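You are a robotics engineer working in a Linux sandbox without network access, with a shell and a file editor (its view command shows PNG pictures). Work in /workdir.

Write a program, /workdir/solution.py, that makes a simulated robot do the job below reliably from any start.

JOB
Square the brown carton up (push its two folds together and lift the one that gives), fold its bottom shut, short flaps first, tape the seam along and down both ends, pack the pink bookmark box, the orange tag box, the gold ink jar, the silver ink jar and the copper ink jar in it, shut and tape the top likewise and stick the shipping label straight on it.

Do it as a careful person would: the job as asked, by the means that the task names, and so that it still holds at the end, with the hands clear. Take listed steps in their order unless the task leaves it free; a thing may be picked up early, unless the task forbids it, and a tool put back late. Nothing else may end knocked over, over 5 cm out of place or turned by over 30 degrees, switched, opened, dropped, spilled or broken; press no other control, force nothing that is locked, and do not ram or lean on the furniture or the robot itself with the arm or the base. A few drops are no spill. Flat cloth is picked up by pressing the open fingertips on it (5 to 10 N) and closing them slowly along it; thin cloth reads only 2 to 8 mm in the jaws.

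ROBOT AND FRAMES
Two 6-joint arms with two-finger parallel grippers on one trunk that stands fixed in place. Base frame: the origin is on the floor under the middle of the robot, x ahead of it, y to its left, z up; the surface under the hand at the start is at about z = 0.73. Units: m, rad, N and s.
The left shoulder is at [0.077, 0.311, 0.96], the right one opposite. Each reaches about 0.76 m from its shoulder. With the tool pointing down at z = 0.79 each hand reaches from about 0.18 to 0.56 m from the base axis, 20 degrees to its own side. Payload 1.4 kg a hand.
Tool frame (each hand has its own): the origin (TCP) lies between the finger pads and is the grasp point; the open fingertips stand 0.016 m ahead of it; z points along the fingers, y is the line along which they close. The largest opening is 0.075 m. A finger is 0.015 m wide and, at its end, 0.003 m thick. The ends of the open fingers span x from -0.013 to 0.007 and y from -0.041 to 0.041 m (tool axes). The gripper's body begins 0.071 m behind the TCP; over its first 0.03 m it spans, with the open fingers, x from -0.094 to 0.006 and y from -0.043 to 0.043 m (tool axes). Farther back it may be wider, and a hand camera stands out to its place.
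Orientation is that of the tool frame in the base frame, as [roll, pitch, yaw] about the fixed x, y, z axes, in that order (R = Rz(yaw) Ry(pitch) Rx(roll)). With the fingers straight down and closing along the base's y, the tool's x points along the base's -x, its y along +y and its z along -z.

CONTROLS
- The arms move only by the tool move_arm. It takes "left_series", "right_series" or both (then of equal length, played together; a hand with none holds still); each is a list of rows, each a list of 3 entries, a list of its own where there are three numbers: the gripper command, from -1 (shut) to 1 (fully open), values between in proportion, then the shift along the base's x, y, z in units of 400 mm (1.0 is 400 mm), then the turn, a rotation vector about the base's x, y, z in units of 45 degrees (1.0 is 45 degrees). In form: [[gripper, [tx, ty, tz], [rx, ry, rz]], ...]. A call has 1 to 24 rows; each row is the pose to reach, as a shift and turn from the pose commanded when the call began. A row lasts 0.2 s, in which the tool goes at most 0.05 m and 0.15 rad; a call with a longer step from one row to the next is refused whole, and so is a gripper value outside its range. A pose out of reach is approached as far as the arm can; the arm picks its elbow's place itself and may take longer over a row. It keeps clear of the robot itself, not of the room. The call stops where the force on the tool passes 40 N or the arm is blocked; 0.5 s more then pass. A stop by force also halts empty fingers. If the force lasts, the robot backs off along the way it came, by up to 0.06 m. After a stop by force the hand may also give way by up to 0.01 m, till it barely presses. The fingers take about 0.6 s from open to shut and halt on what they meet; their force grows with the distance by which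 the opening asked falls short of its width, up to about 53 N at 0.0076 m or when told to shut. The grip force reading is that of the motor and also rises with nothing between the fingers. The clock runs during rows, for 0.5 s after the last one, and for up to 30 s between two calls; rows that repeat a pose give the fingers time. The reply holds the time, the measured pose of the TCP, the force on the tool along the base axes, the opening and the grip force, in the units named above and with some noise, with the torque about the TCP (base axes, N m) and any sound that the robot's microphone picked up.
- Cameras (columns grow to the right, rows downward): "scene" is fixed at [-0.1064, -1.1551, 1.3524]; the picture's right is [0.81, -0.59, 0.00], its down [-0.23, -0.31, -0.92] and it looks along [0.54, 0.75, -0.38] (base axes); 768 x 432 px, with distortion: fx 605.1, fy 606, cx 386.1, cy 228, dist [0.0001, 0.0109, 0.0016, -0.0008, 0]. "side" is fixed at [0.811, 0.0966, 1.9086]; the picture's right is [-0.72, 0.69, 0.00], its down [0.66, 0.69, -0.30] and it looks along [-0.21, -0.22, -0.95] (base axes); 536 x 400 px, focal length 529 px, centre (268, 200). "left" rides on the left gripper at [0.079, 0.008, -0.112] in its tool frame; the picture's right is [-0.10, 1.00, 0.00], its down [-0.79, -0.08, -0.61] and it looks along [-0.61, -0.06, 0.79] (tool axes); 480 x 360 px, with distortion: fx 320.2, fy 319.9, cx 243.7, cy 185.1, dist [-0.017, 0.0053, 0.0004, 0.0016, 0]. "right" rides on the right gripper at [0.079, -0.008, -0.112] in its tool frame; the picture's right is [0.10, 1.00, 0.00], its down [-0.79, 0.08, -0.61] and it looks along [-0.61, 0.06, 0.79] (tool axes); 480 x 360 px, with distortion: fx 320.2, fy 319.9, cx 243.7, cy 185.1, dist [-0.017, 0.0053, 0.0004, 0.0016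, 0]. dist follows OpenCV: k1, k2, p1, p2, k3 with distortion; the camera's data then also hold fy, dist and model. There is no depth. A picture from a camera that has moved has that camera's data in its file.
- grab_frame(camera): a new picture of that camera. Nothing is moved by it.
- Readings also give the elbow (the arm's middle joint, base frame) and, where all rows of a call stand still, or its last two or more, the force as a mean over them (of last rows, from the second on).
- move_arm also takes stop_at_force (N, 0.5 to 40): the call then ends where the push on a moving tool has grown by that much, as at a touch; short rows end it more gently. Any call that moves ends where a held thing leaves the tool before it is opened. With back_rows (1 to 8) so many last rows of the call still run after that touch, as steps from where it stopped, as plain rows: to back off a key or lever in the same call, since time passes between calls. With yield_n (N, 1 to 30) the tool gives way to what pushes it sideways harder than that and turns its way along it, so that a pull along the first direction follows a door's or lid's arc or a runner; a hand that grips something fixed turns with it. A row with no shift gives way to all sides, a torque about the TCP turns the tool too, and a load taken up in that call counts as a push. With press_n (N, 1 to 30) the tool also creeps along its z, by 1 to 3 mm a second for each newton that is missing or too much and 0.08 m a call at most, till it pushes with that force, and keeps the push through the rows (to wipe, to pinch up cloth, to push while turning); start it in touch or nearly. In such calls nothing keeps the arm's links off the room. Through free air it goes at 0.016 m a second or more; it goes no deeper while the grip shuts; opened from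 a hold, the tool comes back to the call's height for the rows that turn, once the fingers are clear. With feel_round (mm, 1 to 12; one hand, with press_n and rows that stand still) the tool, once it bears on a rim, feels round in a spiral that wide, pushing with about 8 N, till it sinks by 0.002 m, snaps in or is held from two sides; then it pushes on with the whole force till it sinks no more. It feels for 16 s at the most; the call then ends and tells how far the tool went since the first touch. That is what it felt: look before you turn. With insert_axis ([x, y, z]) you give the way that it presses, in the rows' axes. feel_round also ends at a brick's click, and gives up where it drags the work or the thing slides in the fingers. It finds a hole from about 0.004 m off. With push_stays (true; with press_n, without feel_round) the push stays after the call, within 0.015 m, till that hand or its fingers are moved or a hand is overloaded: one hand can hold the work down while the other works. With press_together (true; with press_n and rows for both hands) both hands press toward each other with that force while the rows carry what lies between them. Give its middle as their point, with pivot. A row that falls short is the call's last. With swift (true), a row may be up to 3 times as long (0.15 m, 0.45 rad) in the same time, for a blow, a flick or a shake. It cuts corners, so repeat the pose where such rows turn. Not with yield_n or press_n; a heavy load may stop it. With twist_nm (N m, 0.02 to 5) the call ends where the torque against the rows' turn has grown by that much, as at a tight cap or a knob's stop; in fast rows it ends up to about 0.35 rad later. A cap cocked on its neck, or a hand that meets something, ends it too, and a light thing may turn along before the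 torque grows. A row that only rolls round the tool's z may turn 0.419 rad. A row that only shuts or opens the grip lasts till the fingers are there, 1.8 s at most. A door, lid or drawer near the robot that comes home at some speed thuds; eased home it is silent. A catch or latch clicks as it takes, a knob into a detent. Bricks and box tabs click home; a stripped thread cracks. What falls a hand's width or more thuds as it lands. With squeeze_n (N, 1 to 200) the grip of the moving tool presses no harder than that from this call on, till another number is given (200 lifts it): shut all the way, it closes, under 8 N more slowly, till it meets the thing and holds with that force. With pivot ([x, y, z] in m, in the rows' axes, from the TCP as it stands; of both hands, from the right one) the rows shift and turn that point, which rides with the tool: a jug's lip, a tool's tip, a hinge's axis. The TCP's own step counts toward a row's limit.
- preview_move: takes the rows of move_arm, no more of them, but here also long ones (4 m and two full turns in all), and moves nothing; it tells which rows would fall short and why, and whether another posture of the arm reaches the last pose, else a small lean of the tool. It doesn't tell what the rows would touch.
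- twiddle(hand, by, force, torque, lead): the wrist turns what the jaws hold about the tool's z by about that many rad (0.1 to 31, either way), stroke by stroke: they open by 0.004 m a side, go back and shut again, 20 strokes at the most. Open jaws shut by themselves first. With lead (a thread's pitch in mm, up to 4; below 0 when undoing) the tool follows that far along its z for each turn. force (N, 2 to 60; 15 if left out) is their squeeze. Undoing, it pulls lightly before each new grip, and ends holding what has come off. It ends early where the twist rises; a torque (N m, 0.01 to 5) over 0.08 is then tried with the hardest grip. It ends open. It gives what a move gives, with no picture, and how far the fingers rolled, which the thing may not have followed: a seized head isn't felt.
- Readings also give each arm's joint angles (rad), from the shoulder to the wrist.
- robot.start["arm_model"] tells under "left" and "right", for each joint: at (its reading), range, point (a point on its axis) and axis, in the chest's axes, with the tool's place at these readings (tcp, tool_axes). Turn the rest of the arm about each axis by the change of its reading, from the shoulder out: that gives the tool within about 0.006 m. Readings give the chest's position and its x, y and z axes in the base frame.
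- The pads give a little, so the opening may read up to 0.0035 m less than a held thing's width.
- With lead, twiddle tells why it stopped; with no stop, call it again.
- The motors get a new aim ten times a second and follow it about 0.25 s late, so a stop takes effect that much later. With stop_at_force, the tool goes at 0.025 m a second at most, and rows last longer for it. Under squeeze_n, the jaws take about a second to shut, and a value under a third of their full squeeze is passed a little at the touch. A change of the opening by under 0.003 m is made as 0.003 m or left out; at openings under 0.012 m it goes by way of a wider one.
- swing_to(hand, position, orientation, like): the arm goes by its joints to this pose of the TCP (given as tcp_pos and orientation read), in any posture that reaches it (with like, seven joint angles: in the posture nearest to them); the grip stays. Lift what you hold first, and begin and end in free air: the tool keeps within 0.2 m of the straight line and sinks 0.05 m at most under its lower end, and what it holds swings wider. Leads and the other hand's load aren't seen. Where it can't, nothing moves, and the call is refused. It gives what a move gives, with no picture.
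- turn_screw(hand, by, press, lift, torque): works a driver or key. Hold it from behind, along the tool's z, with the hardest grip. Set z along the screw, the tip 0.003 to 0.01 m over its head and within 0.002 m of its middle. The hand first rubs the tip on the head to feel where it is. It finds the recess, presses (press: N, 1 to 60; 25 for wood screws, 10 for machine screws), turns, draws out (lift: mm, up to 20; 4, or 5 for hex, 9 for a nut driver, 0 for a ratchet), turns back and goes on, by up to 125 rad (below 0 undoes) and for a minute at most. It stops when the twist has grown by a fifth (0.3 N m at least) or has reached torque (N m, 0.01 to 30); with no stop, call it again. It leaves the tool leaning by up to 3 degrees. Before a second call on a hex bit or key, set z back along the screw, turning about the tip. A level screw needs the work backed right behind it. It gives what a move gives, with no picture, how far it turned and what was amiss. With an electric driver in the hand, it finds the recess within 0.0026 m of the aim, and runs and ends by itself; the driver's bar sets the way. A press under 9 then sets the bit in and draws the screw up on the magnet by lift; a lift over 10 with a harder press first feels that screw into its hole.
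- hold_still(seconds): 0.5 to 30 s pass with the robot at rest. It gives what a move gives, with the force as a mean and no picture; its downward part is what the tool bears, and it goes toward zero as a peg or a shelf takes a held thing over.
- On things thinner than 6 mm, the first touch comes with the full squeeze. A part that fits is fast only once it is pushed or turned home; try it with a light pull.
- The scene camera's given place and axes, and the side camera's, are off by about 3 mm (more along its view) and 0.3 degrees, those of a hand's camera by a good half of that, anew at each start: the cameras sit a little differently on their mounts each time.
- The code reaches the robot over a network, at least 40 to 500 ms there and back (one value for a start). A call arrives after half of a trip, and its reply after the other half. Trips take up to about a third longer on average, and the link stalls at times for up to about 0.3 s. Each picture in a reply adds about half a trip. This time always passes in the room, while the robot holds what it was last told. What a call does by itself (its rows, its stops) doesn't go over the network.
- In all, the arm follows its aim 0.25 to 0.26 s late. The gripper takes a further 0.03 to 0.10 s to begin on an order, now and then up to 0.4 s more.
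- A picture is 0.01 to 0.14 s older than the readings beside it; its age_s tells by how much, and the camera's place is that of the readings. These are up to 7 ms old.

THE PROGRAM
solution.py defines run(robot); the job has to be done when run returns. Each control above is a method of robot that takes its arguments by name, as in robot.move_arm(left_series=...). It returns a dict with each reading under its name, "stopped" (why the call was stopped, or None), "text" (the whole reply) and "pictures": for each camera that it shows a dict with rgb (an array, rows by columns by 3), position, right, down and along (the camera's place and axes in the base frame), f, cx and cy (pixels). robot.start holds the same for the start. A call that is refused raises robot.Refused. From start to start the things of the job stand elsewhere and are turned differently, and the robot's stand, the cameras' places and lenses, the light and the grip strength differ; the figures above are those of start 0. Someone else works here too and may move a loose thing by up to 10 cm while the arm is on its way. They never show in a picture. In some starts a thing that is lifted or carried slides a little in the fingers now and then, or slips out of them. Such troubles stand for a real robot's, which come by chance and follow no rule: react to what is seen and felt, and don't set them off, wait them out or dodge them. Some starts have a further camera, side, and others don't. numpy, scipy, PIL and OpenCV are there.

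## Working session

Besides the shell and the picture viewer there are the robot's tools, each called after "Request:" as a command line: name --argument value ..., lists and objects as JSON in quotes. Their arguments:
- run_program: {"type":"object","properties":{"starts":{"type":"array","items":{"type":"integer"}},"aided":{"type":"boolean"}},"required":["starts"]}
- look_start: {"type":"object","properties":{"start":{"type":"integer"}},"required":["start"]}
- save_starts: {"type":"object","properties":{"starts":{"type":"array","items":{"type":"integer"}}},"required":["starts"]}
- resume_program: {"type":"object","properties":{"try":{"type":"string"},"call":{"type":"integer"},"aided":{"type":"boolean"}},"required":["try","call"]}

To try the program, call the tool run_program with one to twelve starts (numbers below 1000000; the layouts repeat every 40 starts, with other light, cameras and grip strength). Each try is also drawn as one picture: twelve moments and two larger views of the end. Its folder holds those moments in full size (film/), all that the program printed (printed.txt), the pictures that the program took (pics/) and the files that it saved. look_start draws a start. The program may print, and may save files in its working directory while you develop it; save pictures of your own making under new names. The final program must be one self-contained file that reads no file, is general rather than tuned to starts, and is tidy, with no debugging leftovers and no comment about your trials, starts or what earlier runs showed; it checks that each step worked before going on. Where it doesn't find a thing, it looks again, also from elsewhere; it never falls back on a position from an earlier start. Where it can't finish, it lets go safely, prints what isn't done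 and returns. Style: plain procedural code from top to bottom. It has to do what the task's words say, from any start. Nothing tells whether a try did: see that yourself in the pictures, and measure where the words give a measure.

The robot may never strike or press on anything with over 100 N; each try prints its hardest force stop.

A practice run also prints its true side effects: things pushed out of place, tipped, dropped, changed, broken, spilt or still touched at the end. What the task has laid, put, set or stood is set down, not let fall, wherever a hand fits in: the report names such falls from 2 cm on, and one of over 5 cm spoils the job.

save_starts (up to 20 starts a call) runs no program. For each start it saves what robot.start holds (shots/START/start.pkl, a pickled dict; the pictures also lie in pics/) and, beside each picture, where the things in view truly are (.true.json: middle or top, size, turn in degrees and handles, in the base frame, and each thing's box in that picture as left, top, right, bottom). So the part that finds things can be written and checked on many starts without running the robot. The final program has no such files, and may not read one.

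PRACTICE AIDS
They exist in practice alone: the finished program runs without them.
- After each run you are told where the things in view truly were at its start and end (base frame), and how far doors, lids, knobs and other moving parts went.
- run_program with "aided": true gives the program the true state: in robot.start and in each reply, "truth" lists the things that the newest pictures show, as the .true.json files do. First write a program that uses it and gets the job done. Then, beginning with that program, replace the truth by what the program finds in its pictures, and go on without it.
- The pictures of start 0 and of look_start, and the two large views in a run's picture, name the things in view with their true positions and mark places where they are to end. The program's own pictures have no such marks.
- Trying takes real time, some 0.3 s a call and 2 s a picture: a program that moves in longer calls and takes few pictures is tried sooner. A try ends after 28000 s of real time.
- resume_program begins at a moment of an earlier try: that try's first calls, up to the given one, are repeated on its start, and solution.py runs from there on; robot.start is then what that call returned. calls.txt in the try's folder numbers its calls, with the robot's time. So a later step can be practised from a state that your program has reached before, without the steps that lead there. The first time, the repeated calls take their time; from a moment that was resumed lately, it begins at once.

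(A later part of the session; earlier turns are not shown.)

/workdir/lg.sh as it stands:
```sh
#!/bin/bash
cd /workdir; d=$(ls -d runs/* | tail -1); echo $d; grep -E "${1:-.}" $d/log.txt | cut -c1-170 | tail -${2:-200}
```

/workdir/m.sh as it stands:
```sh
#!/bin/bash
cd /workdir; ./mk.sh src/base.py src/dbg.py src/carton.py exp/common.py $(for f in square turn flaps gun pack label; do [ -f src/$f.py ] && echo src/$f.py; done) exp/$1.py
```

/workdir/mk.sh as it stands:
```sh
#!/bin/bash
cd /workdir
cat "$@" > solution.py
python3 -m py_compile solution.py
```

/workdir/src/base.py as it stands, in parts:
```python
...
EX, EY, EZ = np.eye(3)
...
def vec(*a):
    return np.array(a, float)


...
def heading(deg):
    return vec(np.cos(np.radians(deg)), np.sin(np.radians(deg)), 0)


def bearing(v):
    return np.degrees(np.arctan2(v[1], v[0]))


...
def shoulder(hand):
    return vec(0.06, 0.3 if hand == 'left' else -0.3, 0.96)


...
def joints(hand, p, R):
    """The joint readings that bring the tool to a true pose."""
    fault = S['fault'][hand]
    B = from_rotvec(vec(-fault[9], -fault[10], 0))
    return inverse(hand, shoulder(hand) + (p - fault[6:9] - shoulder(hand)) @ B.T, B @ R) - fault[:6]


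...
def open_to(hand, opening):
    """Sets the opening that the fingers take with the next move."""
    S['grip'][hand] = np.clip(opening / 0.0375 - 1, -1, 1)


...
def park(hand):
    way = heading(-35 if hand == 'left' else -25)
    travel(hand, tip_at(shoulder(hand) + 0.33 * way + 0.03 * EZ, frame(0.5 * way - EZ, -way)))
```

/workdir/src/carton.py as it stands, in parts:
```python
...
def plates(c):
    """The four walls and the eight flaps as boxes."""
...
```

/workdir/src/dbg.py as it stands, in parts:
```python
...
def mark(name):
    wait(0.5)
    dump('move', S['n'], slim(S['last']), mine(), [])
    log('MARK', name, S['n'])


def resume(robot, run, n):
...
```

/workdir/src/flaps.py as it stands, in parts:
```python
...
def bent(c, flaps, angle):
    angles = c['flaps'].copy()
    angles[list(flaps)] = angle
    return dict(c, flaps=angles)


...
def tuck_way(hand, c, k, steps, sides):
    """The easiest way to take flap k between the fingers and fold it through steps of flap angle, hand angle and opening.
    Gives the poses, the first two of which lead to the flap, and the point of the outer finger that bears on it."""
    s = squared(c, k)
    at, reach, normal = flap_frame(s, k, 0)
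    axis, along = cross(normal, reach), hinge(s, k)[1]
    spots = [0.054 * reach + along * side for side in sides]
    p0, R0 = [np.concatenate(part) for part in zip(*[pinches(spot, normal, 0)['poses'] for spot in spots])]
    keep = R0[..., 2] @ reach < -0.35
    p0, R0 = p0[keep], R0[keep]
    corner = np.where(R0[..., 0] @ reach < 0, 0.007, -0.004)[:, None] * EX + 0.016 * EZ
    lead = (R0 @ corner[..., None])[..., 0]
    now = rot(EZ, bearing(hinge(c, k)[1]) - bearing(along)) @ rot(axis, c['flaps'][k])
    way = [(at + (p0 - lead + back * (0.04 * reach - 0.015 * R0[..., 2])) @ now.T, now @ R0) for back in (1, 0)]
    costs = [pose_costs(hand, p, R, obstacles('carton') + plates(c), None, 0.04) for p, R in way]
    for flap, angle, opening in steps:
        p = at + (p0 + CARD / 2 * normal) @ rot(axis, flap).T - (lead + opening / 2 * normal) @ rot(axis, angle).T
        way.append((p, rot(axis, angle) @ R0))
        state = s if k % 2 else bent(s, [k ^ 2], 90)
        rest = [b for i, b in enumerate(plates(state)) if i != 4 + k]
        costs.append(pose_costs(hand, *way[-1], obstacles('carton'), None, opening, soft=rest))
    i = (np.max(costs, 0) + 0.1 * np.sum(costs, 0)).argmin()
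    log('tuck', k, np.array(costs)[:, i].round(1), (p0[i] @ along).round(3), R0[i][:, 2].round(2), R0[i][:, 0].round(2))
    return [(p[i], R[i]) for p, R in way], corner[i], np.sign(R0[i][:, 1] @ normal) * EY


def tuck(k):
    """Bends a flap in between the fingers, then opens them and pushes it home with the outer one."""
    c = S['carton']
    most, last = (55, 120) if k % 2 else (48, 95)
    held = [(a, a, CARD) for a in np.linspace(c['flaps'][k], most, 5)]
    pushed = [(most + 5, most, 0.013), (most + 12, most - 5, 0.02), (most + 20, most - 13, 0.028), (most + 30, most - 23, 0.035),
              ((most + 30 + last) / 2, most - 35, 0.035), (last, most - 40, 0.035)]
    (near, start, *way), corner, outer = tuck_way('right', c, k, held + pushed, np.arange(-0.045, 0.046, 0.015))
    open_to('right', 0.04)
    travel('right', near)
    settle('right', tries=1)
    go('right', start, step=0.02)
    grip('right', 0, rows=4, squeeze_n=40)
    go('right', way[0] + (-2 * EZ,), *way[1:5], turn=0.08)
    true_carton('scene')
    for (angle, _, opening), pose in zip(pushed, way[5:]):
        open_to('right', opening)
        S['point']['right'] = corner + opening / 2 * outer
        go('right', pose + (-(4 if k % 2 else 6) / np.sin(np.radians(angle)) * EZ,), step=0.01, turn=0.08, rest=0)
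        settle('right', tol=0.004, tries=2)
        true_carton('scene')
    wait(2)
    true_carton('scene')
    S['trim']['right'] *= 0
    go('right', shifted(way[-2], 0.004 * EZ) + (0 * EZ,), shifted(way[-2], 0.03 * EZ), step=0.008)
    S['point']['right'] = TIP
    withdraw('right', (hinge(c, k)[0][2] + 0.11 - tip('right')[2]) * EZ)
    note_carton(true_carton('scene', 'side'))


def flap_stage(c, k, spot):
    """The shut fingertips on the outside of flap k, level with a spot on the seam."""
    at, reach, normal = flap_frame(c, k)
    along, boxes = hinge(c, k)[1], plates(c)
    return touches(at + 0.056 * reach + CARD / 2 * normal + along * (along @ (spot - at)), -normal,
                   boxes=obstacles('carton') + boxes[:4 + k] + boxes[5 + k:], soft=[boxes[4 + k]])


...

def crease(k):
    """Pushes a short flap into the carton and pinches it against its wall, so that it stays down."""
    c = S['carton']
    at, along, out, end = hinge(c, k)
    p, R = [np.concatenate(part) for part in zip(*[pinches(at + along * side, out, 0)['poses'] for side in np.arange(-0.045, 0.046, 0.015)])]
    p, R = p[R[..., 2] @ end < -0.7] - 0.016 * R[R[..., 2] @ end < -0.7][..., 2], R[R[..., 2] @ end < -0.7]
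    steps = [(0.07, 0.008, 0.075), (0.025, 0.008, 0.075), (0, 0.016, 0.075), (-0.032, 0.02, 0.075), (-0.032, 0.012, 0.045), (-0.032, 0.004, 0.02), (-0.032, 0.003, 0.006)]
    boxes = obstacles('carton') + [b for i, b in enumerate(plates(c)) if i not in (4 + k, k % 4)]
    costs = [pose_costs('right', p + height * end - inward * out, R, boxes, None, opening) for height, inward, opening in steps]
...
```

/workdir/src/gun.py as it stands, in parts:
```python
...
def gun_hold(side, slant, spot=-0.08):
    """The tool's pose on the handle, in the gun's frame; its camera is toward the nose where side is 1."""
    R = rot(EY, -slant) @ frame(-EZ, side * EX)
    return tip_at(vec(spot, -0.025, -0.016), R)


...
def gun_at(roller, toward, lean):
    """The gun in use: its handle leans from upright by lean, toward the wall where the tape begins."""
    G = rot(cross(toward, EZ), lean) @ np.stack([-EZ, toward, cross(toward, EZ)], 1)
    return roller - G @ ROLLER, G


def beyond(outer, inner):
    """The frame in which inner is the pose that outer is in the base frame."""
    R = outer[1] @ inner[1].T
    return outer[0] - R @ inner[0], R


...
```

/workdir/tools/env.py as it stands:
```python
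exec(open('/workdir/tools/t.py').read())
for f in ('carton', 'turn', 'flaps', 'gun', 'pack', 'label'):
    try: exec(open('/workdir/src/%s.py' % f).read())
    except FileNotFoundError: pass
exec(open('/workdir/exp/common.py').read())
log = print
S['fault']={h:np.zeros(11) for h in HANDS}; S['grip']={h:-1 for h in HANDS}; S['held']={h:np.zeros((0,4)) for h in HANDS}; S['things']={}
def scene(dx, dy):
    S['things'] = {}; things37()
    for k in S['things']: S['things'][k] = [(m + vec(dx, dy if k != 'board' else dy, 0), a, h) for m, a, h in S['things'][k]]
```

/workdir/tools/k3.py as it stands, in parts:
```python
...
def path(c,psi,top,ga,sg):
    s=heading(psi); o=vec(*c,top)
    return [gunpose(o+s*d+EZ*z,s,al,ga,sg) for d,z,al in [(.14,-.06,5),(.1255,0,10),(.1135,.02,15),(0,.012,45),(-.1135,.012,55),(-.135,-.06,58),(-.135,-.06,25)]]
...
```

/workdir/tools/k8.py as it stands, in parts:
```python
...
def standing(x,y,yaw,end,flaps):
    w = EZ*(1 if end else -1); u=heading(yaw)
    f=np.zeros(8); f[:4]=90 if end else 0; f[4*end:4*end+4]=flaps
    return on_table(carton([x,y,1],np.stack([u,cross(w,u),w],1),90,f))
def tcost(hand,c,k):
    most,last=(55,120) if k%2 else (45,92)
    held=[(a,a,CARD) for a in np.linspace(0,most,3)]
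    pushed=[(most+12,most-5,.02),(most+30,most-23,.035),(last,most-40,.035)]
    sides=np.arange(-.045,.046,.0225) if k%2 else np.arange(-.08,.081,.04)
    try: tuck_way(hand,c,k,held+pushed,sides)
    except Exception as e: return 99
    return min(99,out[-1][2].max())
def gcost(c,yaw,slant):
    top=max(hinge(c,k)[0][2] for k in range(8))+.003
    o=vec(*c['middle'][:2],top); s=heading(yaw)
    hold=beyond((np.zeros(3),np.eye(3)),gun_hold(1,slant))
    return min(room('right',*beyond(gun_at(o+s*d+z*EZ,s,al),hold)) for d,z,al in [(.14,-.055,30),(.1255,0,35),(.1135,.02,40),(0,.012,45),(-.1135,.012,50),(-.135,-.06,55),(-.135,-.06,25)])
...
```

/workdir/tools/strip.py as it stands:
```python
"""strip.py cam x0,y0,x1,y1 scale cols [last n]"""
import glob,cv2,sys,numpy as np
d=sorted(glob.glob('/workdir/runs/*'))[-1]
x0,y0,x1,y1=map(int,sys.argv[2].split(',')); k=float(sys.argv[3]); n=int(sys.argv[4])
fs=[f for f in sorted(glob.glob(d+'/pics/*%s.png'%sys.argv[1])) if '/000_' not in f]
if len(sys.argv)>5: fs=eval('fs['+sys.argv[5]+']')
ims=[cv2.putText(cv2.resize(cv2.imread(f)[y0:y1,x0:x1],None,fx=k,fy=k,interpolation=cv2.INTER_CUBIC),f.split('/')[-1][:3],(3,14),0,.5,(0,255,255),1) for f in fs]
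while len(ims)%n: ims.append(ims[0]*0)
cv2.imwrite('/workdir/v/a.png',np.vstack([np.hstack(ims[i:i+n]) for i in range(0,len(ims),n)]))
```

```bash
cd /workdir; cat > tools/k9.py <<'EOF'
import sys; sys.path.insert(0,'tools')
from k8 import *
for end in (0,1):
  for x,y in ((.42,-.2),(.47,-.21),(.52,-.2)):
    az=bearing(vec(x,y,0)-shoulder('right'))
    line='%d %.2f %.2f '%(end,x,y)
    for rel in (-64,-60,-56,-52,-48):
        yaw=az+rel
        r=[tcost('right',standing(x,y,yaw,end,[0,0,0,0] if k%2 else [0,92,0,92]),4*end+k) for k in (1,3,0,2)]
        line+='|%d: %s g%s '%(rel,' '.join('%2.0f'%v for v in r),' '.join('%.2f'%gcost(standing(x,y,yaw,end,[90]*4),yaw,sl) for sl in (5,22)))
    print(line,flush=True)
c=standing(.47,-.21,-40,1,[90]*4); top=.836; o=vec(.47,-.21,top); s=heading(-40)
for sl in (0,22):
  hold=beyond((np.zeros(3),np.eye(3)),gun_hold(1,sl))
  for d,z,al in [(.14,-.055,30),(.1255,0,35),(.1135,.02,40),(0,.012,45),(-.1135,.012,50),(-.135,-.06,55),(-.135,-.06,25)]:
    print(sl,d,al,np.degrees(joints('right',*beyond(gun_at(o+s*d+z*EZ,s,al),hold))).round(0))
EOF
python3 tools/k9.py
```

```text
0 0.42 -0.20 |-64:  1  1  1 99 g0.26 0.48 |-60:  1  1  0 99 g0.17 0.47 |-56:  1  1  0  1 g0.09 0.38 |-52:  1  2  0  0 g0.01 0.30 |-48:  2 12  0  0 g-0.06 0.22 
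0 0.47 -0.21 |-64:  1  1  1 99 g0.34 0.61 |-60:  1  1  0 99 g0.25 0.51 |-56:  1  1  0  1 g0.16 0.41 |-52:  1  6  0  0 g0.07 0.32 |-48:  2  9  0  0 g-0.01 0.24 
0 0.52 -0.20 |-64:  8  1 99 99 g0.41 0.71 |-60:  7  1  1 99 g0.36 0.60 |-56:  6  6  0  1 g0.27 0.49 |-52: 60  6  0  0 g0.18 0.39 |-48: 66  9  0  0 g0.10 0.30 
1 0.42 -0.20 |-64:  0  1 80  0 g-0.12 0.36 |-60:  0  1  1  0 g-0.22 0.30 |-56:  0  1  0  0 g-0.33 0.25 |-52:  0  1  0  0 g-0.50 0.14 |-48:  0  2  0  0 g-0.78 0.04 
1 0.47 -0.21 |-64:  1  1 99  0 g-0.07 0.46 |-60:  1  1  1  0 g-0.16 0.40 |-56:  1  1  0  0 g-0.26 0.29 |-52:  1  1  0  0 g-0.38 0.19 |-48:  1  2  0  0 g-0.56 0.08 
1 0.52 -0.20 |-64:  1  1 99  0 g0.01 0.59 |-60:  1  1  1  0 g-0.06 0.51 |-56:  1  1  0  0 g-0.15 0.39 |-52:  1  2  0  0 g-0.24 0.28 |-48:  2  9  0  0 g-0.35 0.17 
0 0.14 30 [-11.  25. 135. -69.  61. -30.]
0 0.1255 35 [ -9.  11. 139. -60.  59. -35.]
0 0.1135 40 [ -6.   4. 144. -58.  56. -40.]
0 0 45 [ 16. -13. 165. -62.  34. -45.]
0 -0.1135 50 [ 55. -20. 174. -64.  -5. -50.]
0 -0.135 55 [  67.   39.  175. -123.  -17.  -55.]
0 -0.135 25 [ 34.  -6. 175. -78.  16. -25.]
22 0.14 30 [ -4.   9. 129. -23.  40. -49.]
22 0.1255 35 [ -0.  -3. 131. -16.  35. -50.]
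22 0.1135 40 [  4.  -9. 136. -17.  30. -52.]
22 0 45 [ 31. -25. 154. -23.   3. -48.]
22 -0.1135 50 [ 69. -23. 156. -26. -35. -42.]
22 -0.135 55 [ 78.   8. 164. -64. -45. -44.]
22 -0.135 25 [ 44. -26. 158. -22.  -3. -25.]
```

```bash
cd /workdir; python3 - <<'EOF'
s=open('src/flaps.py').read()
s=s.replace("""        state = s if k % 2 else bent(s, [k ^ 2], 90)
        rest = [b for i, b in enumerate(plates(state)) if i != 4 + k]
""","""        rest = [b for i, b in enumerate(plates(s)) if i != 4 + k]
""")
s=s.replace("held + pushed, np.arange(-0.045, 0.046, 0.015))\n    open_to('right', 0.04)","held + pushed, np.linspace(-1, 1, 7) * (0.045 if k % 2 else 0.08))\n    open_to('right', 0.04)")
s=s.replace("(55, 120) if k % 2 else (48, 95)","(55, 120) if k % 2 else (50, 92)")
i=s.index('def flap_stage'); j=s.index('def crease')
open('old/fold_long_v5.py','w').write(s[i:j])
s=s[:i]+s[j:]
open('src/flaps.py','w').write(s)
EOF
cat > exp/a2.py <<'EOF'

def run(robot):
    resume(robot, '045_start37', 167)
    tuck(0)
    mark('far')
    tuck(2)
    mark('long')
EOF
./m.sh a2; python3 tools/dry.py 045_start37 167; grep -E "tuck|travel" /tmp/dry/log.txt
```

```text
dry ok 75 calls 262 s
tuck 0 [2.  0.3 0.3 0.  0.  0.  0.  0.  0.  0.  0.  0.  0. ] -0.08 [ 0.58 -0.59 -0.56] [ 0.39 -0.4   0.83]
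travel right 0.002 [0.033 0.022]
tuck 2 [  0.4  64.    0.    0.    0.1   0.3  23.4  90.5  62.9 107.4 109.4 109.3 109.2] -0.027 [ 0.64 -0.65 -0.4 ] [-0.28  0.29 -0.91]
travel right 0.003 [0.046 0.011]
```

Request:
resume_program --try "045_start37" --call 167 --aided true

```text
start 37: the program ran to its end; ended at 253 s after 54 calls; force stops 0; side effects: none; picture: runs/051_start37/film.png
truly, at the start (base frame, m): brown carton middle [0.46, -0.155, 0.732], turned -90.0 degrees; pink bookmark box middle [0.385, 0.105, 0.746], turned -90.0 degrees; brown carton inside top [0.415, -0.155, 0.808], turned -90.0 degrees; orange tag box middle [0.47, 0.105, 0.75], turned -90.0 degrees; gold ink jar middle [0.548, 0.169, 0.754], turned -90.0 degrees; silver ink jar middle [0.548, 0.105, 0.754], turned -90.0 degrees; copper ink jar middle [0.548, 0.041, 0.754], turned -90.0 degrees; shipping label middle [0.677, 0.04, 0.805], turned -90.0 degrees; brown carton left bottom flap middle [0.375, -0.12, 0.738], turned to 0.0 degrees (shut 90.0, open 0.0); brown carton front bottom flap middle [0.371, -0.155, 0.732], turned to 0.0 degrees (shut 90.0, open 0.0); brown carton left wall middle [0.46, -0.12, 0.738], turned to 2.0 degrees (shut 90.0, open 0.0); brown carton back bottom flap middle [0.371, -0.305, 0.741], turned to 0.0 degrees (shut 90.0, open 0.0); brown carton right bottom flap middle [0.375, -0.34, 0.734], turned to -0.0 degrees (shut 90.0, open 0.0); brown carton back wall middle [0.46, -0.305, 0.741], turned to 178.0 degrees (shut 90.0, open 0.0); brown carton left top flap middle [0.545, -0.12, 0.738], turned to 0.0 degrees (shut 90.0, open 0.0); brown carton right wall middle [0.46, -0.34, 0.734], turned to 2.0 degrees (shut 90.0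, open 0.0)
truly, at the end (base frame, m): brown carton middle [0.542, -0.162, 0.856], turned 136.0 degrees; pink bookmark box middle [0.385, 0.105, 0.746], turned -90.0 degrees; brown carton inside top [0.489, -0.217, 0.901], turned 136.0 degrees; orange tag box middle [0.47, 0.105, 0.75], turned -90.0 degrees; gold ink jar middle [0.548, 0.169, 0.754], turned -90.0 degrees; silver ink jar middle [0.548, 0.105, 0.754], turned -90.0 degrees; copper ink jar middle [0.548, 0.041, 0.754], turned -90.0 degrees; shipping label middle [0.677, 0.04, 0.805], turned -90.0 degrees; brown carton right top flap middle [0.407, -0.138, 0.772], turned to -0.0 degrees (shut 90.0, open 0.0); brown carton right wall middle [0.406, -0.138, 0.856], turned to 88.2 degrees (shut 90.0, open 0.0); brown carton back bottom flap middle [0.441, -0.26, 0.943], turned to 19.1 degrees (shut 90.0, open 0.0); brown carton right bottom flap middle [0.433, -0.165, 0.902], turned to 91.6 degrees (shut 90.0, open 0.0); brown carton back top flap middle [0.432, -0.269, 0.768], turned to -1.0 degrees (shut 90.0, open 0.0); brown carton front bottom flap middle [0.539, -0.165, 0.945], turned to 7.1 degrees (shut 90.0, open 0.0); brown carton front top flap middle [0.54, -0.163, 0.768], turned to 3.1 degrees (shut 90.0, open 0.0); brown carton back wall middle [0.432, -0.269, 0.856], turned to 91.8 degrees (shut 90.0, open 0.0)
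truly, parts that move: brown carton left bottom flap turns from 90 (shut) to 0 (open) degrees: 0 at the start, 0 to 94.2 on the way, 93.9 at the end; brown carton front bottom flap turns from 90 (shut) to 0 (open) degrees: 0 at the start, -1.3 to 21.6 on the way, 7.1 at the end; brown carton left wall turns from 90 (shut) to 0 (open) degrees: 2 at the start, 2 to 87.4 on the way, 87.4 at the end; brown carton back bottom flap turns from 90 (shut) to 0 (open) degrees: 0 at the start, 0 to 45.9 on the way, 19.1 at the end; brown carton right bottom flap turns from 90 (shut) to 0 (open) degrees: -0 at the start, -0 to 91.7 on the way, 91.6 at the end; brown carton back wall turns from 90 (shut) to 0 (open) degrees: 178 at the start, 90.3 to 178 on the way, 91.8 at the end; brown carton left top flap turns from 90 (shut) to 0 (open) degrees: 0 at the start, 0 to 0 on the way, 0 at the end; brown carton right wall turns from 90 (shut) to 0 (open) degrees: 2 at the start, 2 to 89.7 on the way, 88.2 at the end
```

```bash
cd /workdir; ./lg.sh . 100 | cut -c1-150; python3 tools/strip.py scene 190,40,550,370 1.0 5
```

```text
runs/051_start37
resumed 045_start37 167 196.7
tuck 0 [2.  0.3 0.3 0.  0.  0.  0.  0.  0.  0.  0.  0.  0. ] -0.08 [ 0.58 -0.59 -0.56] [ 0.39 -0.4   0.83]
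travel right 0.002 [0.033 0.022]
  #168 r [ 463.  -97. 1017.] e [-2. -1.  3.] F [-1. -3. -1.] w39.9/0 
  #169 r [ 465.  -95. 1015.] e [0. 2. 1.] F [-1. -2.  0.] w39.9/0 
  #170 r [ 470. -102.  971.] e [-3.  4.  6.] F [0. 1. 1.] w39.9/0 
     ! right hand out of reach, approached as far as the arm can: row 3 (row 3: the arm would meet the other arm; short by 0.009 m and 0.0 rad)
  #171 r [ 471. -102.  969.] e [ 1.  0. -2.] F [-2. -0.  2.] w2.7/37 
  #172 r [ 456. -125.  965.] e [16. 13. 20.] F [-1.  4.  6.] w2.7/37 
     ! right hand out of reach, approached as far as the arm can: row 8 (row 8: the arm would meet the other arm; short by 0.006 m and 0.087 rad)
   > #173 carton [ 473. -219.  856.] u [ 0.7  -0.71  0.  ] w [ 0.  0. -1.] open 87 [22. 94.  1. 92. -0.  0.  1. -0.] fit 0.7 n15
  #174 r [ 458. -119.  955.] e [19. 16. 15.] F [1. 1. 1.] w12.8/0 
     ! right hand out of reach, approached as far as the arm can: row 1 (row 1: the arm would meet the other arm; short by 0.009 m and 0.07 rad)
   > #175 carton [ 466. -230.  856.] u [ 0.75 -0.66 -0.  ] w [ 0.  0. -1.] open 87 [ 6. 94.  1. 92. -0.  0.  1. -0.] fit 0.7 n16
  #176 r [ 460. -117.  956.] e [23. 21. 21.] F [0. 1. 0.] w19.7/0 
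     ! right hand out of reach, approached as far as the arm can: row 1 (row 1: the arm would meet the other arm; short by 0.013 m and 0.087 rad)
   > #177 carton [ 466. -230.  856.] u [ 0.75 -0.66 -0.  ] w [ 0.  0. -1.] open 87 [ 6. 94.  1. 92. -0.  0.  1. -0.] fit 0.7 n16
  #178 r [ 463. -114.  957.] e [28. 26. 30.] F [1. 2. 1.] w27.7/0 
     ! right hand out of reach, approached as far as the arm can: row 1 (row 1: the arm would meet the other arm; short by 0.013 m and 0.052 rad)
   > #179 carton [ 466. -230.  856.] u [ 0.75 -0.66 -0.  ] w [ 0.  0. -1.] open 87 [ 6. 94.  1. 92. -0.  0.  1. -0.] fit 0.7 n16
  #180 r [ 465. -112.  958.] e [32. 30. 40.] F [0. 0. 0.] w34.9/0 
     ! right hand out of reach, approached as far as the arm can: row 1 (row 1: the arm would meet the other arm; short by 0.013 m and 0.035 rad)
   > #181 carton [ 466. -230.  856.] u [ 0.75 -0.66 -0.  ] w [ 0.  0. -1.] open 87 [ 6. 94.  1. 92. -0.  0.  1. -0.] fit 0.7 n16
  #182 r [ 465. -112.  958.] e [33. 30. 45.] F [1. 1. 0.] w34.9/0 
     ! right hand out of reach, approached as far as the arm can: row 1 (row 1: the arm would meet the other arm; short by 0.018 m and 0.052 rad)
   > #183 carton [ 466. -230.  856.] u [ 0.75 -0.66 -0.  ] w [ 0.  0. -1.] open 87 [ 6. 94.  1. 92. -0.  0.  1. -0.] fit 0.7 n16
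  #184 r [ 458. -119.  944.] e [27. 24. 37.] F [2. 1. 3.] w34.9/0 
     ! right hand out of reach, approached as far as the arm can: row 2 (row 2: the arm would meet the other arm; short by 0.015 m and 0.052 rad)
   > #185 carton [ 466. -230.  856.] u [ 0.75 -0.66 -0.  ] w [ 0.  0. -1.] open 87 [ 6. 94.  1. 92. -0.  0.  1. -0.] fit 0.7 n15
   > #187 carton [ 466. -230.  856.] u [ 0.75 -0.66 -0.  ] w [ 0.  0. -1.] open 87 [ 6. 94.  1. 92. -0.  0.  1. -0.] fit 0.7 n15
  #188 r [ 444. -132.  925.] e [ 13.  11. -18.] F [3. 3. 0.] w34.9/0 
     ! right hand out of reach, approached as far as the arm can: row 3 (row 3: the arm would meet the other arm; short by 0.009 m and 0.017 rad)
     ! the left forearm leant on something, up to 5 N
  #189 r [ 429. -151. 1013.] e [-4. -5. -4.] F [-0. -1. -1.] w34.9/0 
   > #191 carton [ 456. -245.  856.] u [ 0.81 -0.59 -0.  ] w [-0.  0. -1.] open 87 [ 7. 94.  1. 92. -0.  0.  1. -0.] fit 0.7 n16
MARK far 192
tuck 2 [0.1 0.8 0.8 0.8 0.7 0.6 0.7 0.6 0.6 0.7 0.7 0.7 0.7] 0.08 [ 0.75 -0.55 -0.38] [ 0.3  -0.22  0.93]
travel right 0.003 [0.026 0.02 ]
  #193 r [ 327. -255. 1005.] e [-8. -5. -6.] F [-0.  3. -0.] w39.9/0 
  #194 r [ 334. -248. 1009.] e [-0.  2. -3.] F [-1. -1. -0.] w39.9/0 
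  #195 r [ 342. -257.  962.] e [-3.  1. -4.] F [0. 1. 1.] w39.9/0 
  #196 r [ 343. -257.  961.] e [-2.  2. -5.] F [0. 0. 2.] w2.7/37 
  #197 r [ 370. -218.  944.] e [-2.  4. -1.] F [ 0. -2.  5.] w2.9/37 
   > #198 carton [ 461. -239.  857.] u [ 0.81 -0.59  0.01] w [ 0.01 -0.   -1.  ] open 88 [ 7. 94. 46. 92.  2.  0.  1. -0.] fit 0.8 n15
  #199 r [ 363. -225.  948.] e [-7. -2.  8.] F [-1. -3.  4.] w13.0/2 
     ! right hand out of reach, approached as far as the arm can: row 1 (row 1: the arm would meet the other arm; short by 0.009 m and 0.035 rad)
   > #200 carton [ 462. -238.  856.] u [ 0.81 -0.59 -0.  ] w [-0.  0. -1.] open 87 [ 7. 94. 40. 92.  2.  0.  1. -0.] fit 0.7 n15
  #201 r [ 361. -227.  948.] e [-11.  -7.  13.] F [-0. -2.  1.] w20.2/0 
     ! right hand out of reach, approached as far as the arm can: row 1 (row 1: the arm would meet the other arm; short by 0.014 m and 0.017 rad)
   > #202 carton [ 472. -228.  856.] u [ 0.76 -0.65 -0.  ] w [-0.  0. -1.] open 88 [ 7. 94. 21. 92.  2.  0.  1. -0.] fit 0.8 n15
  #203 r [ 358. -229.  950.] e [-15. -12.  22.] F [ 1. -1.  1.] w28.1/0 
     ! right hand out of reach, approached as far as the arm can: row 1 (row 1: the arm would meet the other arm; short by 0.011 m and 0.052 rad)
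   > #204 carton [ 472. -228.  856.] u [ 0.76 -0.65 -0.  ] w [-0.  0. -1.] open 88 [ 7. 94. 20. 92.  2.  0.  1. -0.] fit 0.8 n15
  #205 r [ 372. -218.  930.] e [-3. -3. 11.] F [-4.  1. 10.] w34.4/0 
     ! right hand out of reach, approached as far as the arm can: row 6 (row 6: the arm would meet the other arm; short by 0.006 m and 0.035 rad)
   > #206 carton [ 485. -217.  856.] u [ 0.73 -0.69 -0.  ] w [-0.  0. -1.] open 88 [ 7. 94. 20. 92.  7.  0.  1. -0.] fit 0.8 n15
  #207 r [ 377. -219.  917.] e [ 1. -4.  4.] F [-7.  2. 17.] w34.7/0 
  #208 r [ 380. -213.  917.] e [4. 2. 4.] F [-2. -4. 17.] w34.7/0 
  #209 r [ 378. -214.  917.] e [3. 0. 4.] F [-1. -0. 16.] w34.7/0 
   > #210 carton [ 494. -212.  855.] u [ 0.72 -0.7   0.  ] w [-0. -0. -1.] open 90 [ 7. 94. 20. 92.  7.  0. -9. -0.] fit 0.8 n15
  #211 r [ 377. -215.  913.] e [ 1. -1.  6.] F [-2. -2. 17.] w34.7/0 
  #212 r [ 380. -212.  912.] e [4. 2. 4.] F [-2. -5. 19.] w34.7/0 
  #213 r [ 378. -213.  912.] e [3. 1. 5.] F [-1. -1. 18.] w34.9/0 
   > #214 carton [ 496. -210.  855.] u [ 0.72 -0.7  -0.  ] w [-0.01 -0.01 -1.  ] open 90 [  7.  94.  20.  92.   7.   0. -11.  -0.] fit 0.7 n15
   > #216 carton [ 496. -211.  855.] u [ 0.72 -0.7  -0.  ] w [-0. -0. -1.] open 90 [  7.  94.  20.  92.   7.   0. -10.  -0.] fit 0.6 n15
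  #217 r [ 372. -218.  920.] e [ -3.  -3. -23.] F [-0. -1. -0.] w35.1/0 
  #218 r [ 382. -205. 1012.] e [ -6.  -4. -29.] F [-0. -0. -2.] w35.3/0 
   > #220 carton [ 487. -215.  856.] u [ 0.72 -0.69 -0.  ] w [-0. -0. -1.] open 88 [ 7. 94. 19. 92.  3.  0. -1. -0.] fit 0.7 n15
MARK long 221
```

View /workdir/v/a.png

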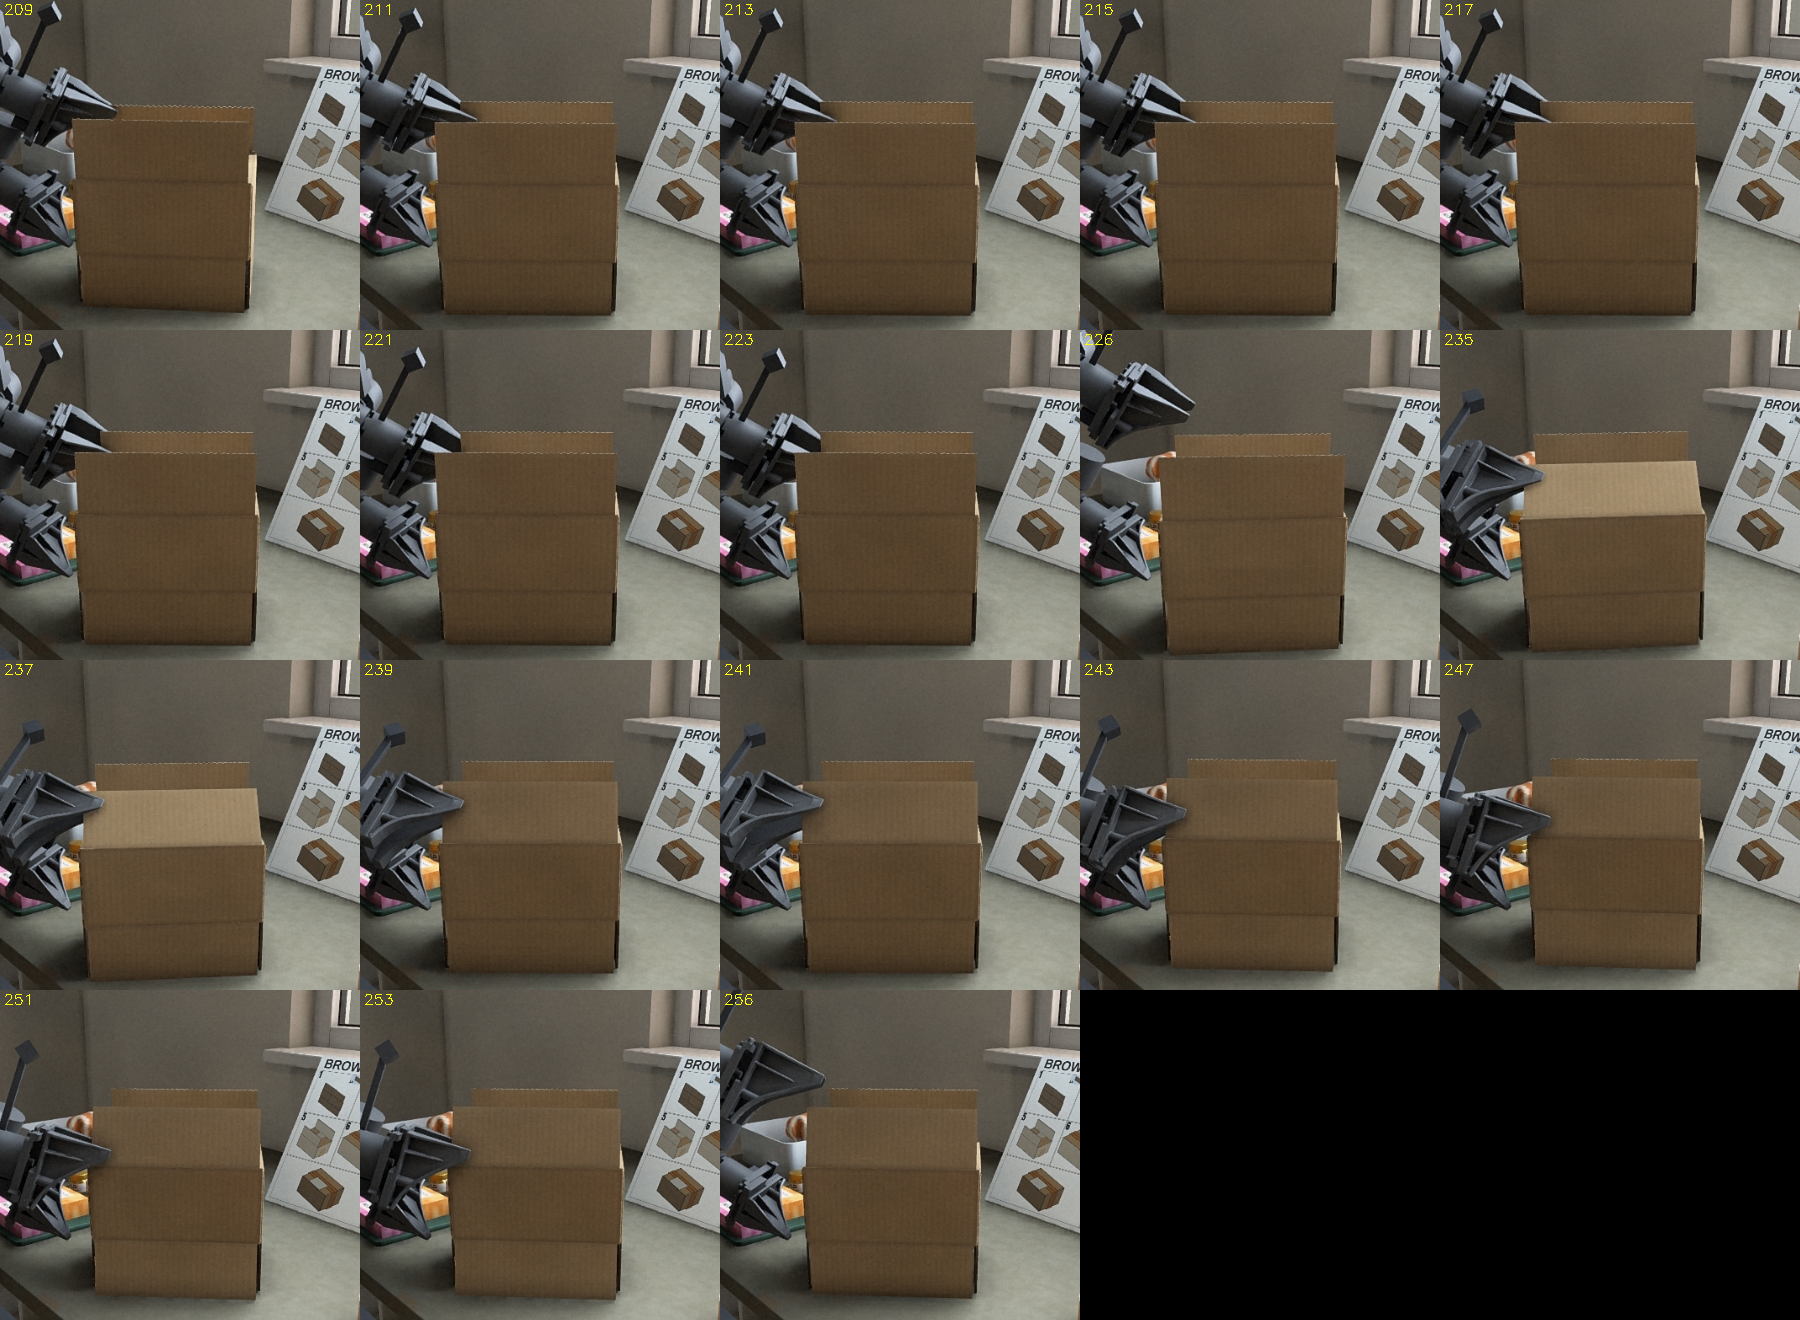

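```bash
cd /workdir; python3 - <<'EOF'
s=open('src/base.py').read()
s=s.replace("way = heading(-35 if hand == 'left' else -25)","way = heading(10 if hand == 'left' else -25)")
open('src/base.py','w').write(s)
EOF
cat > exp/a2.py <<'EOF'

def run(robot):
    resume(robot, '045_start37', 167)
    park('left')
    tuck(0)
    mark('far')
    tuck(2)
    mark('long')
EOF
./m.sh a2; python3 tools/dry.py 045_start37 167; grep -E "tuck|travel" /tmp/dry/log.txt
```

```text
dry ok 76 calls 268 s
travel left 0.003 [0.014 0.145]
tuck 0 [2.  0.3 0.3 0.  0.  0.  0.  0.  0.  0.  0.  0.  0. ] -0.08 [ 0.58 -0.59 -0.56] [ 0.39 -0.4   0.83]
travel right 0.002 [0.033 0.022]
tuck 2 [  0.4  64.    0.    0.    0.1   0.3  23.4  90.5  62.9 107.4 109.4 109.3 109.2] -0.027 [ 0.64 -0.65 -0.4 ] [-0.28  0.29 -0.91]
travel right 0.003 [0.046 0.011]
```

Request:
resume_program --try "045_start37" --call 167 --aided true

```text
start 37: the program ran to its end; ended at 274 s after 70 calls; force stops 0; side effects: none; picture: runs/052_start37/film.png
truly, at the start (base frame, m): brown carton middle [0.46, -0.155, 0.732], turned -90.0 degrees; pink bookmark box middle [0.385, 0.105, 0.746], turned -90.0 degrees; brown carton inside top [0.415, -0.155, 0.808], turned -90.0 degrees; orange tag box middle [0.47, 0.105, 0.75], turned -90.0 degrees; gold ink jar middle [0.548, 0.169, 0.754], turned -90.0 degrees; silver ink jar middle [0.548, 0.105, 0.754], turned -90.0 degrees; copper ink jar middle [0.548, 0.041, 0.754], turned -90.0 degrees; shipping label middle [0.677, 0.04, 0.805], turned -90.0 degrees; brown carton left bottom flap middle [0.375, -0.12, 0.738], turned to 0.0 degrees (shut 90.0, open 0.0); brown carton front bottom flap middle [0.371, -0.155, 0.732], turned to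 0.0 degrees (shut 90.0, open 0.0); brown carton left wall middle [0.46, -0.12, 0.738], turned to 2.0 degrees (shut 90.0, open 0.0); brown carton back bottom flap middle [0.371, -0.305, 0.741], turned to 0.0 degrees (shut 90.0, open 0.0); brown carton right bottom flap middle [0.375, -0.34, 0.734], turned to -0.0 degrees (shut 90.0, open 0.0); brown carton back wall middle [0.46, -0.305, 0.741], turned to 178.0 degrees (shut 90.0, open 0.0); brown carton left top flap middle [0.545, -0.12, 0.738], turned to 0.0 degrees (shut 90.0, open 0.0); brown carton right wall middle [0.46, -0.34, 0.734], turned to 2.0 degrees (shut 90.0, open 0.0)
truly, at the end (base frame, m): brown carton middle [0.571, -0.145, 0.856], turned 136.0 degrees; pink bookmark box middle [0.385, 0.105, 0.746], turned -90.0 degrees; brown carton inside top [0.517, -0.2, 0.9], turned 136.0 degrees; orange tag box middle [0.47, 0.105, 0.75], turned -90.0 degrees; gold ink jar middle [0.548, 0.169, 0.754], turned -90.0 degrees; silver ink jar middle [0.548, 0.105, 0.754], turned -90.0 degrees; copper ink jar middle [0.548, 0.041, 0.754], turned -90.0 degrees; shipping label middle [0.677, 0.04, 0.805], turned -90.0 degrees; brown carton back bottom flap middle [0.476, -0.249, 0.942], turned to 19.4 degrees (shut 90.0, open 0.0); brown carton right bottom flap middle [0.467, -0.149, 0.901], turned to 91.8 degrees (shut 90.0, open 0.0); brown carton front bottom flap middle [0.551, -0.165, 0.932], turned to 47.2 degrees (shut 90.0, open 0.0); brown carton back wall middle [0.467, -0.258, 0.856], turned to 88.2 degrees (shut 90.0, open 0.0); brown carton right wall middle [0.439, -0.124, 0.856], turned to 91.8 degrees (shut 90.0, open 0.0); brown carton left bottom flap middle [0.571, -0.254, 0.9], turned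 to 93.9 degrees (shut 90.0, open 0.0); brown carton left wall middle [0.599, -0.28, 0.856], turned to 91.8 degrees (shut 90.0, open 0.0); brown carton right top flap middle [0.438, -0.123, 0.771], turned to -1.2 degrees (shut 90.0, open 0.0)
truly, parts that move: brown carton left bottom flap turns from 90 (shut) to 0 (open) degrees: 0 at the start, 0 to 94.2 on the way, 93.9 at the end; brown carton front bottom flap turns from 90 (shut) to 0 (open) degrees: 0 at the start, -1.3 to 82.9 on the way, 47.2 at the end; brown carton left wall turns from 90 (shut) to 0 (open) degrees: 2 at the start, 2 to 91.8 on the way, 91.8 at the end; brown carton back bottom flap turns from 90 (shut) to 0 (open) degrees: 0 at the start, 0 to 44.7 on the way, 19.4 at the end; brown carton right bottom flap turns from 90 (shut) to 0 (open) degrees: -0 at the start, -0 to 92.6 on the way, 91.8 at the end; brown carton back wall turns from 90 (shut) to 0 (open) degrees: 178 at the start, 87.6 to 178 on the way, 88.2 at the end; brown carton left top flap turns from 90 (shut) to 0 (open) degrees: 0 at the start, 0 to 0 on the way, -0 at the end; brown carton right wall turns from 90 (shut) to 0 (open) degrees: 2 at the start, 2 to 92.4 on the way, 91.8 at the end
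```

```bash
cd /workdir; ./lg.sh . 100 | cut -c1-130 | sed 's/ w \[[^]]*\]//'
```

```text
runs/052_start37
resumed 045_start37 167 196.7
travel left 0.003 [0.014 0.145]
  #168 l [382. 358. 983.] e [-3.  1. -7.] F [ 0. -1. -2.] w0.0/44 
tuck 0 [2.  0.3 0.3 0.  0.  0.  0.  0.  0.  0.  0.  0.  0. ] -0.08 [ 0.58 -0.59 -0.56] [ 0.39 -0.4   0.83]
travel right 0.002 [0.033 0.022]
  #169 r [ 461.  -98. 1013.] e [-4. -1. -1.] F [-2. -5. -1.] w39.9/0 
  #170 r [ 467.  -97. 1015.] e [ 1. -1.  1.] F [-3. -5. -1.] w39.9/0 
  #171 r [ 471. -105.  967.] e [-2.  1.  2.] F [-1.  0.  2.] w39.9/0 
  #172 r [ 472. -105.  965.] e [-1.  1. -0.] F [-2.  2.  3.] w2.7/36 
  #173 r [ 436. -140.  947.] e [-4. -2.  2.] F [2. 3. 3.] w2.7/37 
   > #174 carton [ 467. -219.  856.] u [ 0.7  -0.72 -0.  ] open 87 [47. 94.  1. 92.  1.  0.  1. -0.] fit 0.6 n15
  #175 r [ 437. -135.  941.] e [-3. -0.  2.] F [0. 2. 7.] w13.2/3 
   > #176 carton [ 467. -220.  856.] u [ 0.7  -0.71 -0.  ] open 87 [48. 94.  1. 92.  1.  0.  1. -0.] fit 0.8 n15
  #177 r [ 438. -133.  938.] e [1. 5. 4.] F [-1. -2.  7.] w20.8/3 
  #178 r [ 438. -136.  936.] e [1. 1. 1.] F [-1.  2. 10.] w20.8/3 
   > #179 carton [ 467. -220.  856.] u [ 0.7  -0.71 -0.  ] open 87 [51. 94.  1. 92.  1.  0.  1. -0.] fit 0.8 n15
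  #180 r [ 438. -135.  934.] e [4. 5. 6.] F [-0. -1.  8.] w28.3/4 
  #181 r [ 432. -141.  924.] e [-2. -1. -4.] F [2. 2. 9.] w27.9/1 
  #182 r [ 433. -141.  925.] e [-2. -1. -3.] F [-1.  1.  8.] w28.1/2 
   > #183 carton [ 465. -222.  856.] u [ 0.7  -0.71 -0.  ] open 88 [67. 94.  1. 92. -1.  0.  1. -0.] fit 0.8 n15
  #184 r [ 435. -140.  924.] e [2. 2. 6.] F [ 2. -0.  8.] w35.3/1 
  #185 r [ 434. -140.  923.] e [2. 2. 5.] F [ 1.  4. 12.] w34.9/0 
  #186 r [ 433. -141.  923.] e [0. 1. 4.] F [-0.  5. 14.] w35.1/0 
   > #187 carton [ 464. -223.  856.] u [ 0.7  -0.72 -0.  ] open 88 [67. 94.  1. 92. -2.  0.  1. -0.] fit 0.7 n15
  #188 r [ 434. -140.  917.] e [2. 2. 4.] F [-1. -0.  8.] w35.3/1 
  #189 r [ 433. -141.  915.] e [1. 1. 3.] F [-0. -0. 10.] w35.1/0 
   > #190 carton [ 465. -222.  856.] u [ 0.7  -0.72 -0.  ] open 88 [78. 94.  1. 92. -1.  0.  1. -0.] fit 0.8 n15
  #191 r [ 433. -141.  912.] e [1. 2. 5.] F [-2. -1. 10.] w34.9/0 
  #192 r [ 433. -141.  912.] e [1. 1. 5.] F [-1.  6. 15.] w34.9/0 
  #193 r [ 432. -142.  912.] e [1. 1. 5.] F [-0.  5. 14.] w34.9/0 
   > #194 carton [ 465. -223.  856.] u [ 0.7  -0.71 -0.  ] open 88 [83. 94.  1. 93. -1.  0.  1. -0.] fit 0.8 n15
   > #196 carton [ 465. -223.  856.] u [ 0.7  -0.71 -0.  ] open 88 [83. 94.  1. 93. -1.  0.  1. -0.] fit 0.8 n15
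  #197 r [ 431. -145.  946.] e [-1. -2.  3.] F [-1. -0. -2.] w35.1/0 
  #198 r [ 421. -161. 1018.] e [ 0. -4.  4.] F [ 0. -0. -1.] w35.1/0 
   > #200 carton [ 460. -230.  856.] u [ 0.73 -0.69 -0.  ] open 87 [47. 94.  1. 92. -1.  0.  1. -0.] fit 0.8 n14
MARK far 201
tuck 2 [  0.4   3.3   1.3   1.2   1.1   1.8   5.2   8.8   8.2  96.1 150.2 119.  152.5] 0.027 [ 0.66 -0.62 -0.42] [ 0.3  -0.29  0.9
travel right 0.001 [0.044 0.02 ]
  #202 r [ 378. -257. 1011.] e [-0. -1. -1.] F [-1.  1.  2.] w40.1/0 
  #203 r [ 388. -266.  964.] e [ 0. -0. -2.] F [0. 0. 2.] w40.1/0 
  #204 r [ 389. -266.  963.] e [ 1.  0. -2.] F [-1.  1.  4.] w2.7/37 
  #205 r [ 420. -230.  948.] e [1. 3. 3.] F [-1. -3.  3.] w2.9/37 
   > #206 carton [ 466. -225.  857.] u [ 0.73 -0.68  0.01] open 88 [47. 94. 45. 92. -1.  0.  2. -0.] fit 0.7
  #207 r [ 415. -232.  949.] e [-1.  1.  9.] F [-4. -2. 13.] w12.6/0 
  #208 r [ 414. -235.  946.] e [-1. -2.  6.] F [-1.  5. 20.] w12.2/0 
  #209 r [ 415. -235.  946.] e [-1. -1.  6.] F [-5.  1. 19.] w12.2/0 
   > #210 carton [ 471. -219.  856.] u [ 0.75 -0.66  0.  ] open 87 [47. 94. 41. 92. -1.  0.  1. -0.] fit 0.8 n14
  #211 r [ 414. -235.  951.] e [-4. -5. 17.] F [-4.  2. 23.] w18.9/0 
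  #212 r [ 416. -232.  951.] e [-2. -1. 16.] F [-5.  3. 30.] w18.5/0 
  #213 r [ 417. -232.  948.] e [-2. -1. 14.] F [-6.  2. 31.] w18.5/0 
   > #214 carton [ 477. -212.  856.] u [ 0.75 -0.66  0.  ] open 87 [47. 94. 33. 92. -1.  0. -6. -0.] fit 0.6 n14
  #215 r [ 421. -226.  949.] e [ 1.  2. 22.] F [-8.  3. 25.] w27.1/0 
  #216 r [ 426. -220.  941.] e [ 6.  8. 14.] F [-8.  2. 31.] w26.9/0 
  #217 r [ 426. -221.  940.] e [ 5.  8. 13.] F [-6.  3. 32.] w26.9/0 
   > #218 carton [ 504. -194.  853.] u [ 0.75 -0.66  0.  ] open 88 [ 47.  94.  20.  92.  -1.   0. -20.  -0.] fit 0
  #219 r [ 425. -227.  945.] e [ 3. -0. 26.] F [-6. -1. 24.] w33.4/0 
  #220 r [ 425. -228.  938.] e [ 3. -1. 20.] F [-10.  -2.  34.] w32.8/0 
  #221 r [ 431. -222.  936.] e [ 8.  4. 17.] F [-12.  -5.  35.] w32.8/0 
   > #222 carton [ 518. -195.  852.] u [ 0.72 -0.69  0.  ] open 92 [ 47.  94.  20.  92.  -1.   0. -20.  -6.] fit 0
  #223 r [ 428. -223.  929.] e [ 5.  3. 16.] F [-5. -1. 20.] w34.0/0 
  #224 r [ 428. -222.  924.] e [ 5.  3. 11.] F [-6. -2. 26.] w33.8/0 
  #225 r [ 428. -223.  923.] e [ 5.  3. 10.] F [-7. -3. 27.] w33.8/0 
   > #226 carton [ 524. -194.  852.] u [ 0.72 -0.69  0.  ] open 92 [ 47.  94.  20.  92.  -1.   0. -20.  -7.] fit 0
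  #227 r [ 427. -223.  924.] e [ 4.  2. 17.] F [-7.  1. 23.] w34.0/0 
  #228 r [ 427. -224.  921.] e [ 4.  2. 14.] F [-10.  -3.  26.] w33.8/0 
  #229 r [ 426. -224.  920.] e [ 3.  1. 13.] F [-6.  1. 26.] w34.0/0 
   > #230 carton [ 524. -194.  852.] u [ 0.72 -0.69  0.  ] open 92 [ 47.  94.  20.  92.  -1.   0. -20.  -7.] fit 0
   > #232 carton [ 524. -194.  852.] u [ 0.72 -0.69  0.  ] open 92 [ 47.  94.  20.  92.  -1.   0. -20.  -7.] fit 0
  #233 r [ 423. -227.  945.] e [-0. -2.  3.] F [-0.  1. -2.] w34.9/0 
  #234 r [ 438. -215. 1020.] e [ 1. -1.  5.] F [-1. -0. -1.] w34.9/0 
   > #236 carton [ 519. -202.  856.] u [ 0.72 -0.7  -0.  ] open 92 [ 47.  94.  19.  92.  -1.   0. -20.  -1.] fit 0
MARK long 237
```

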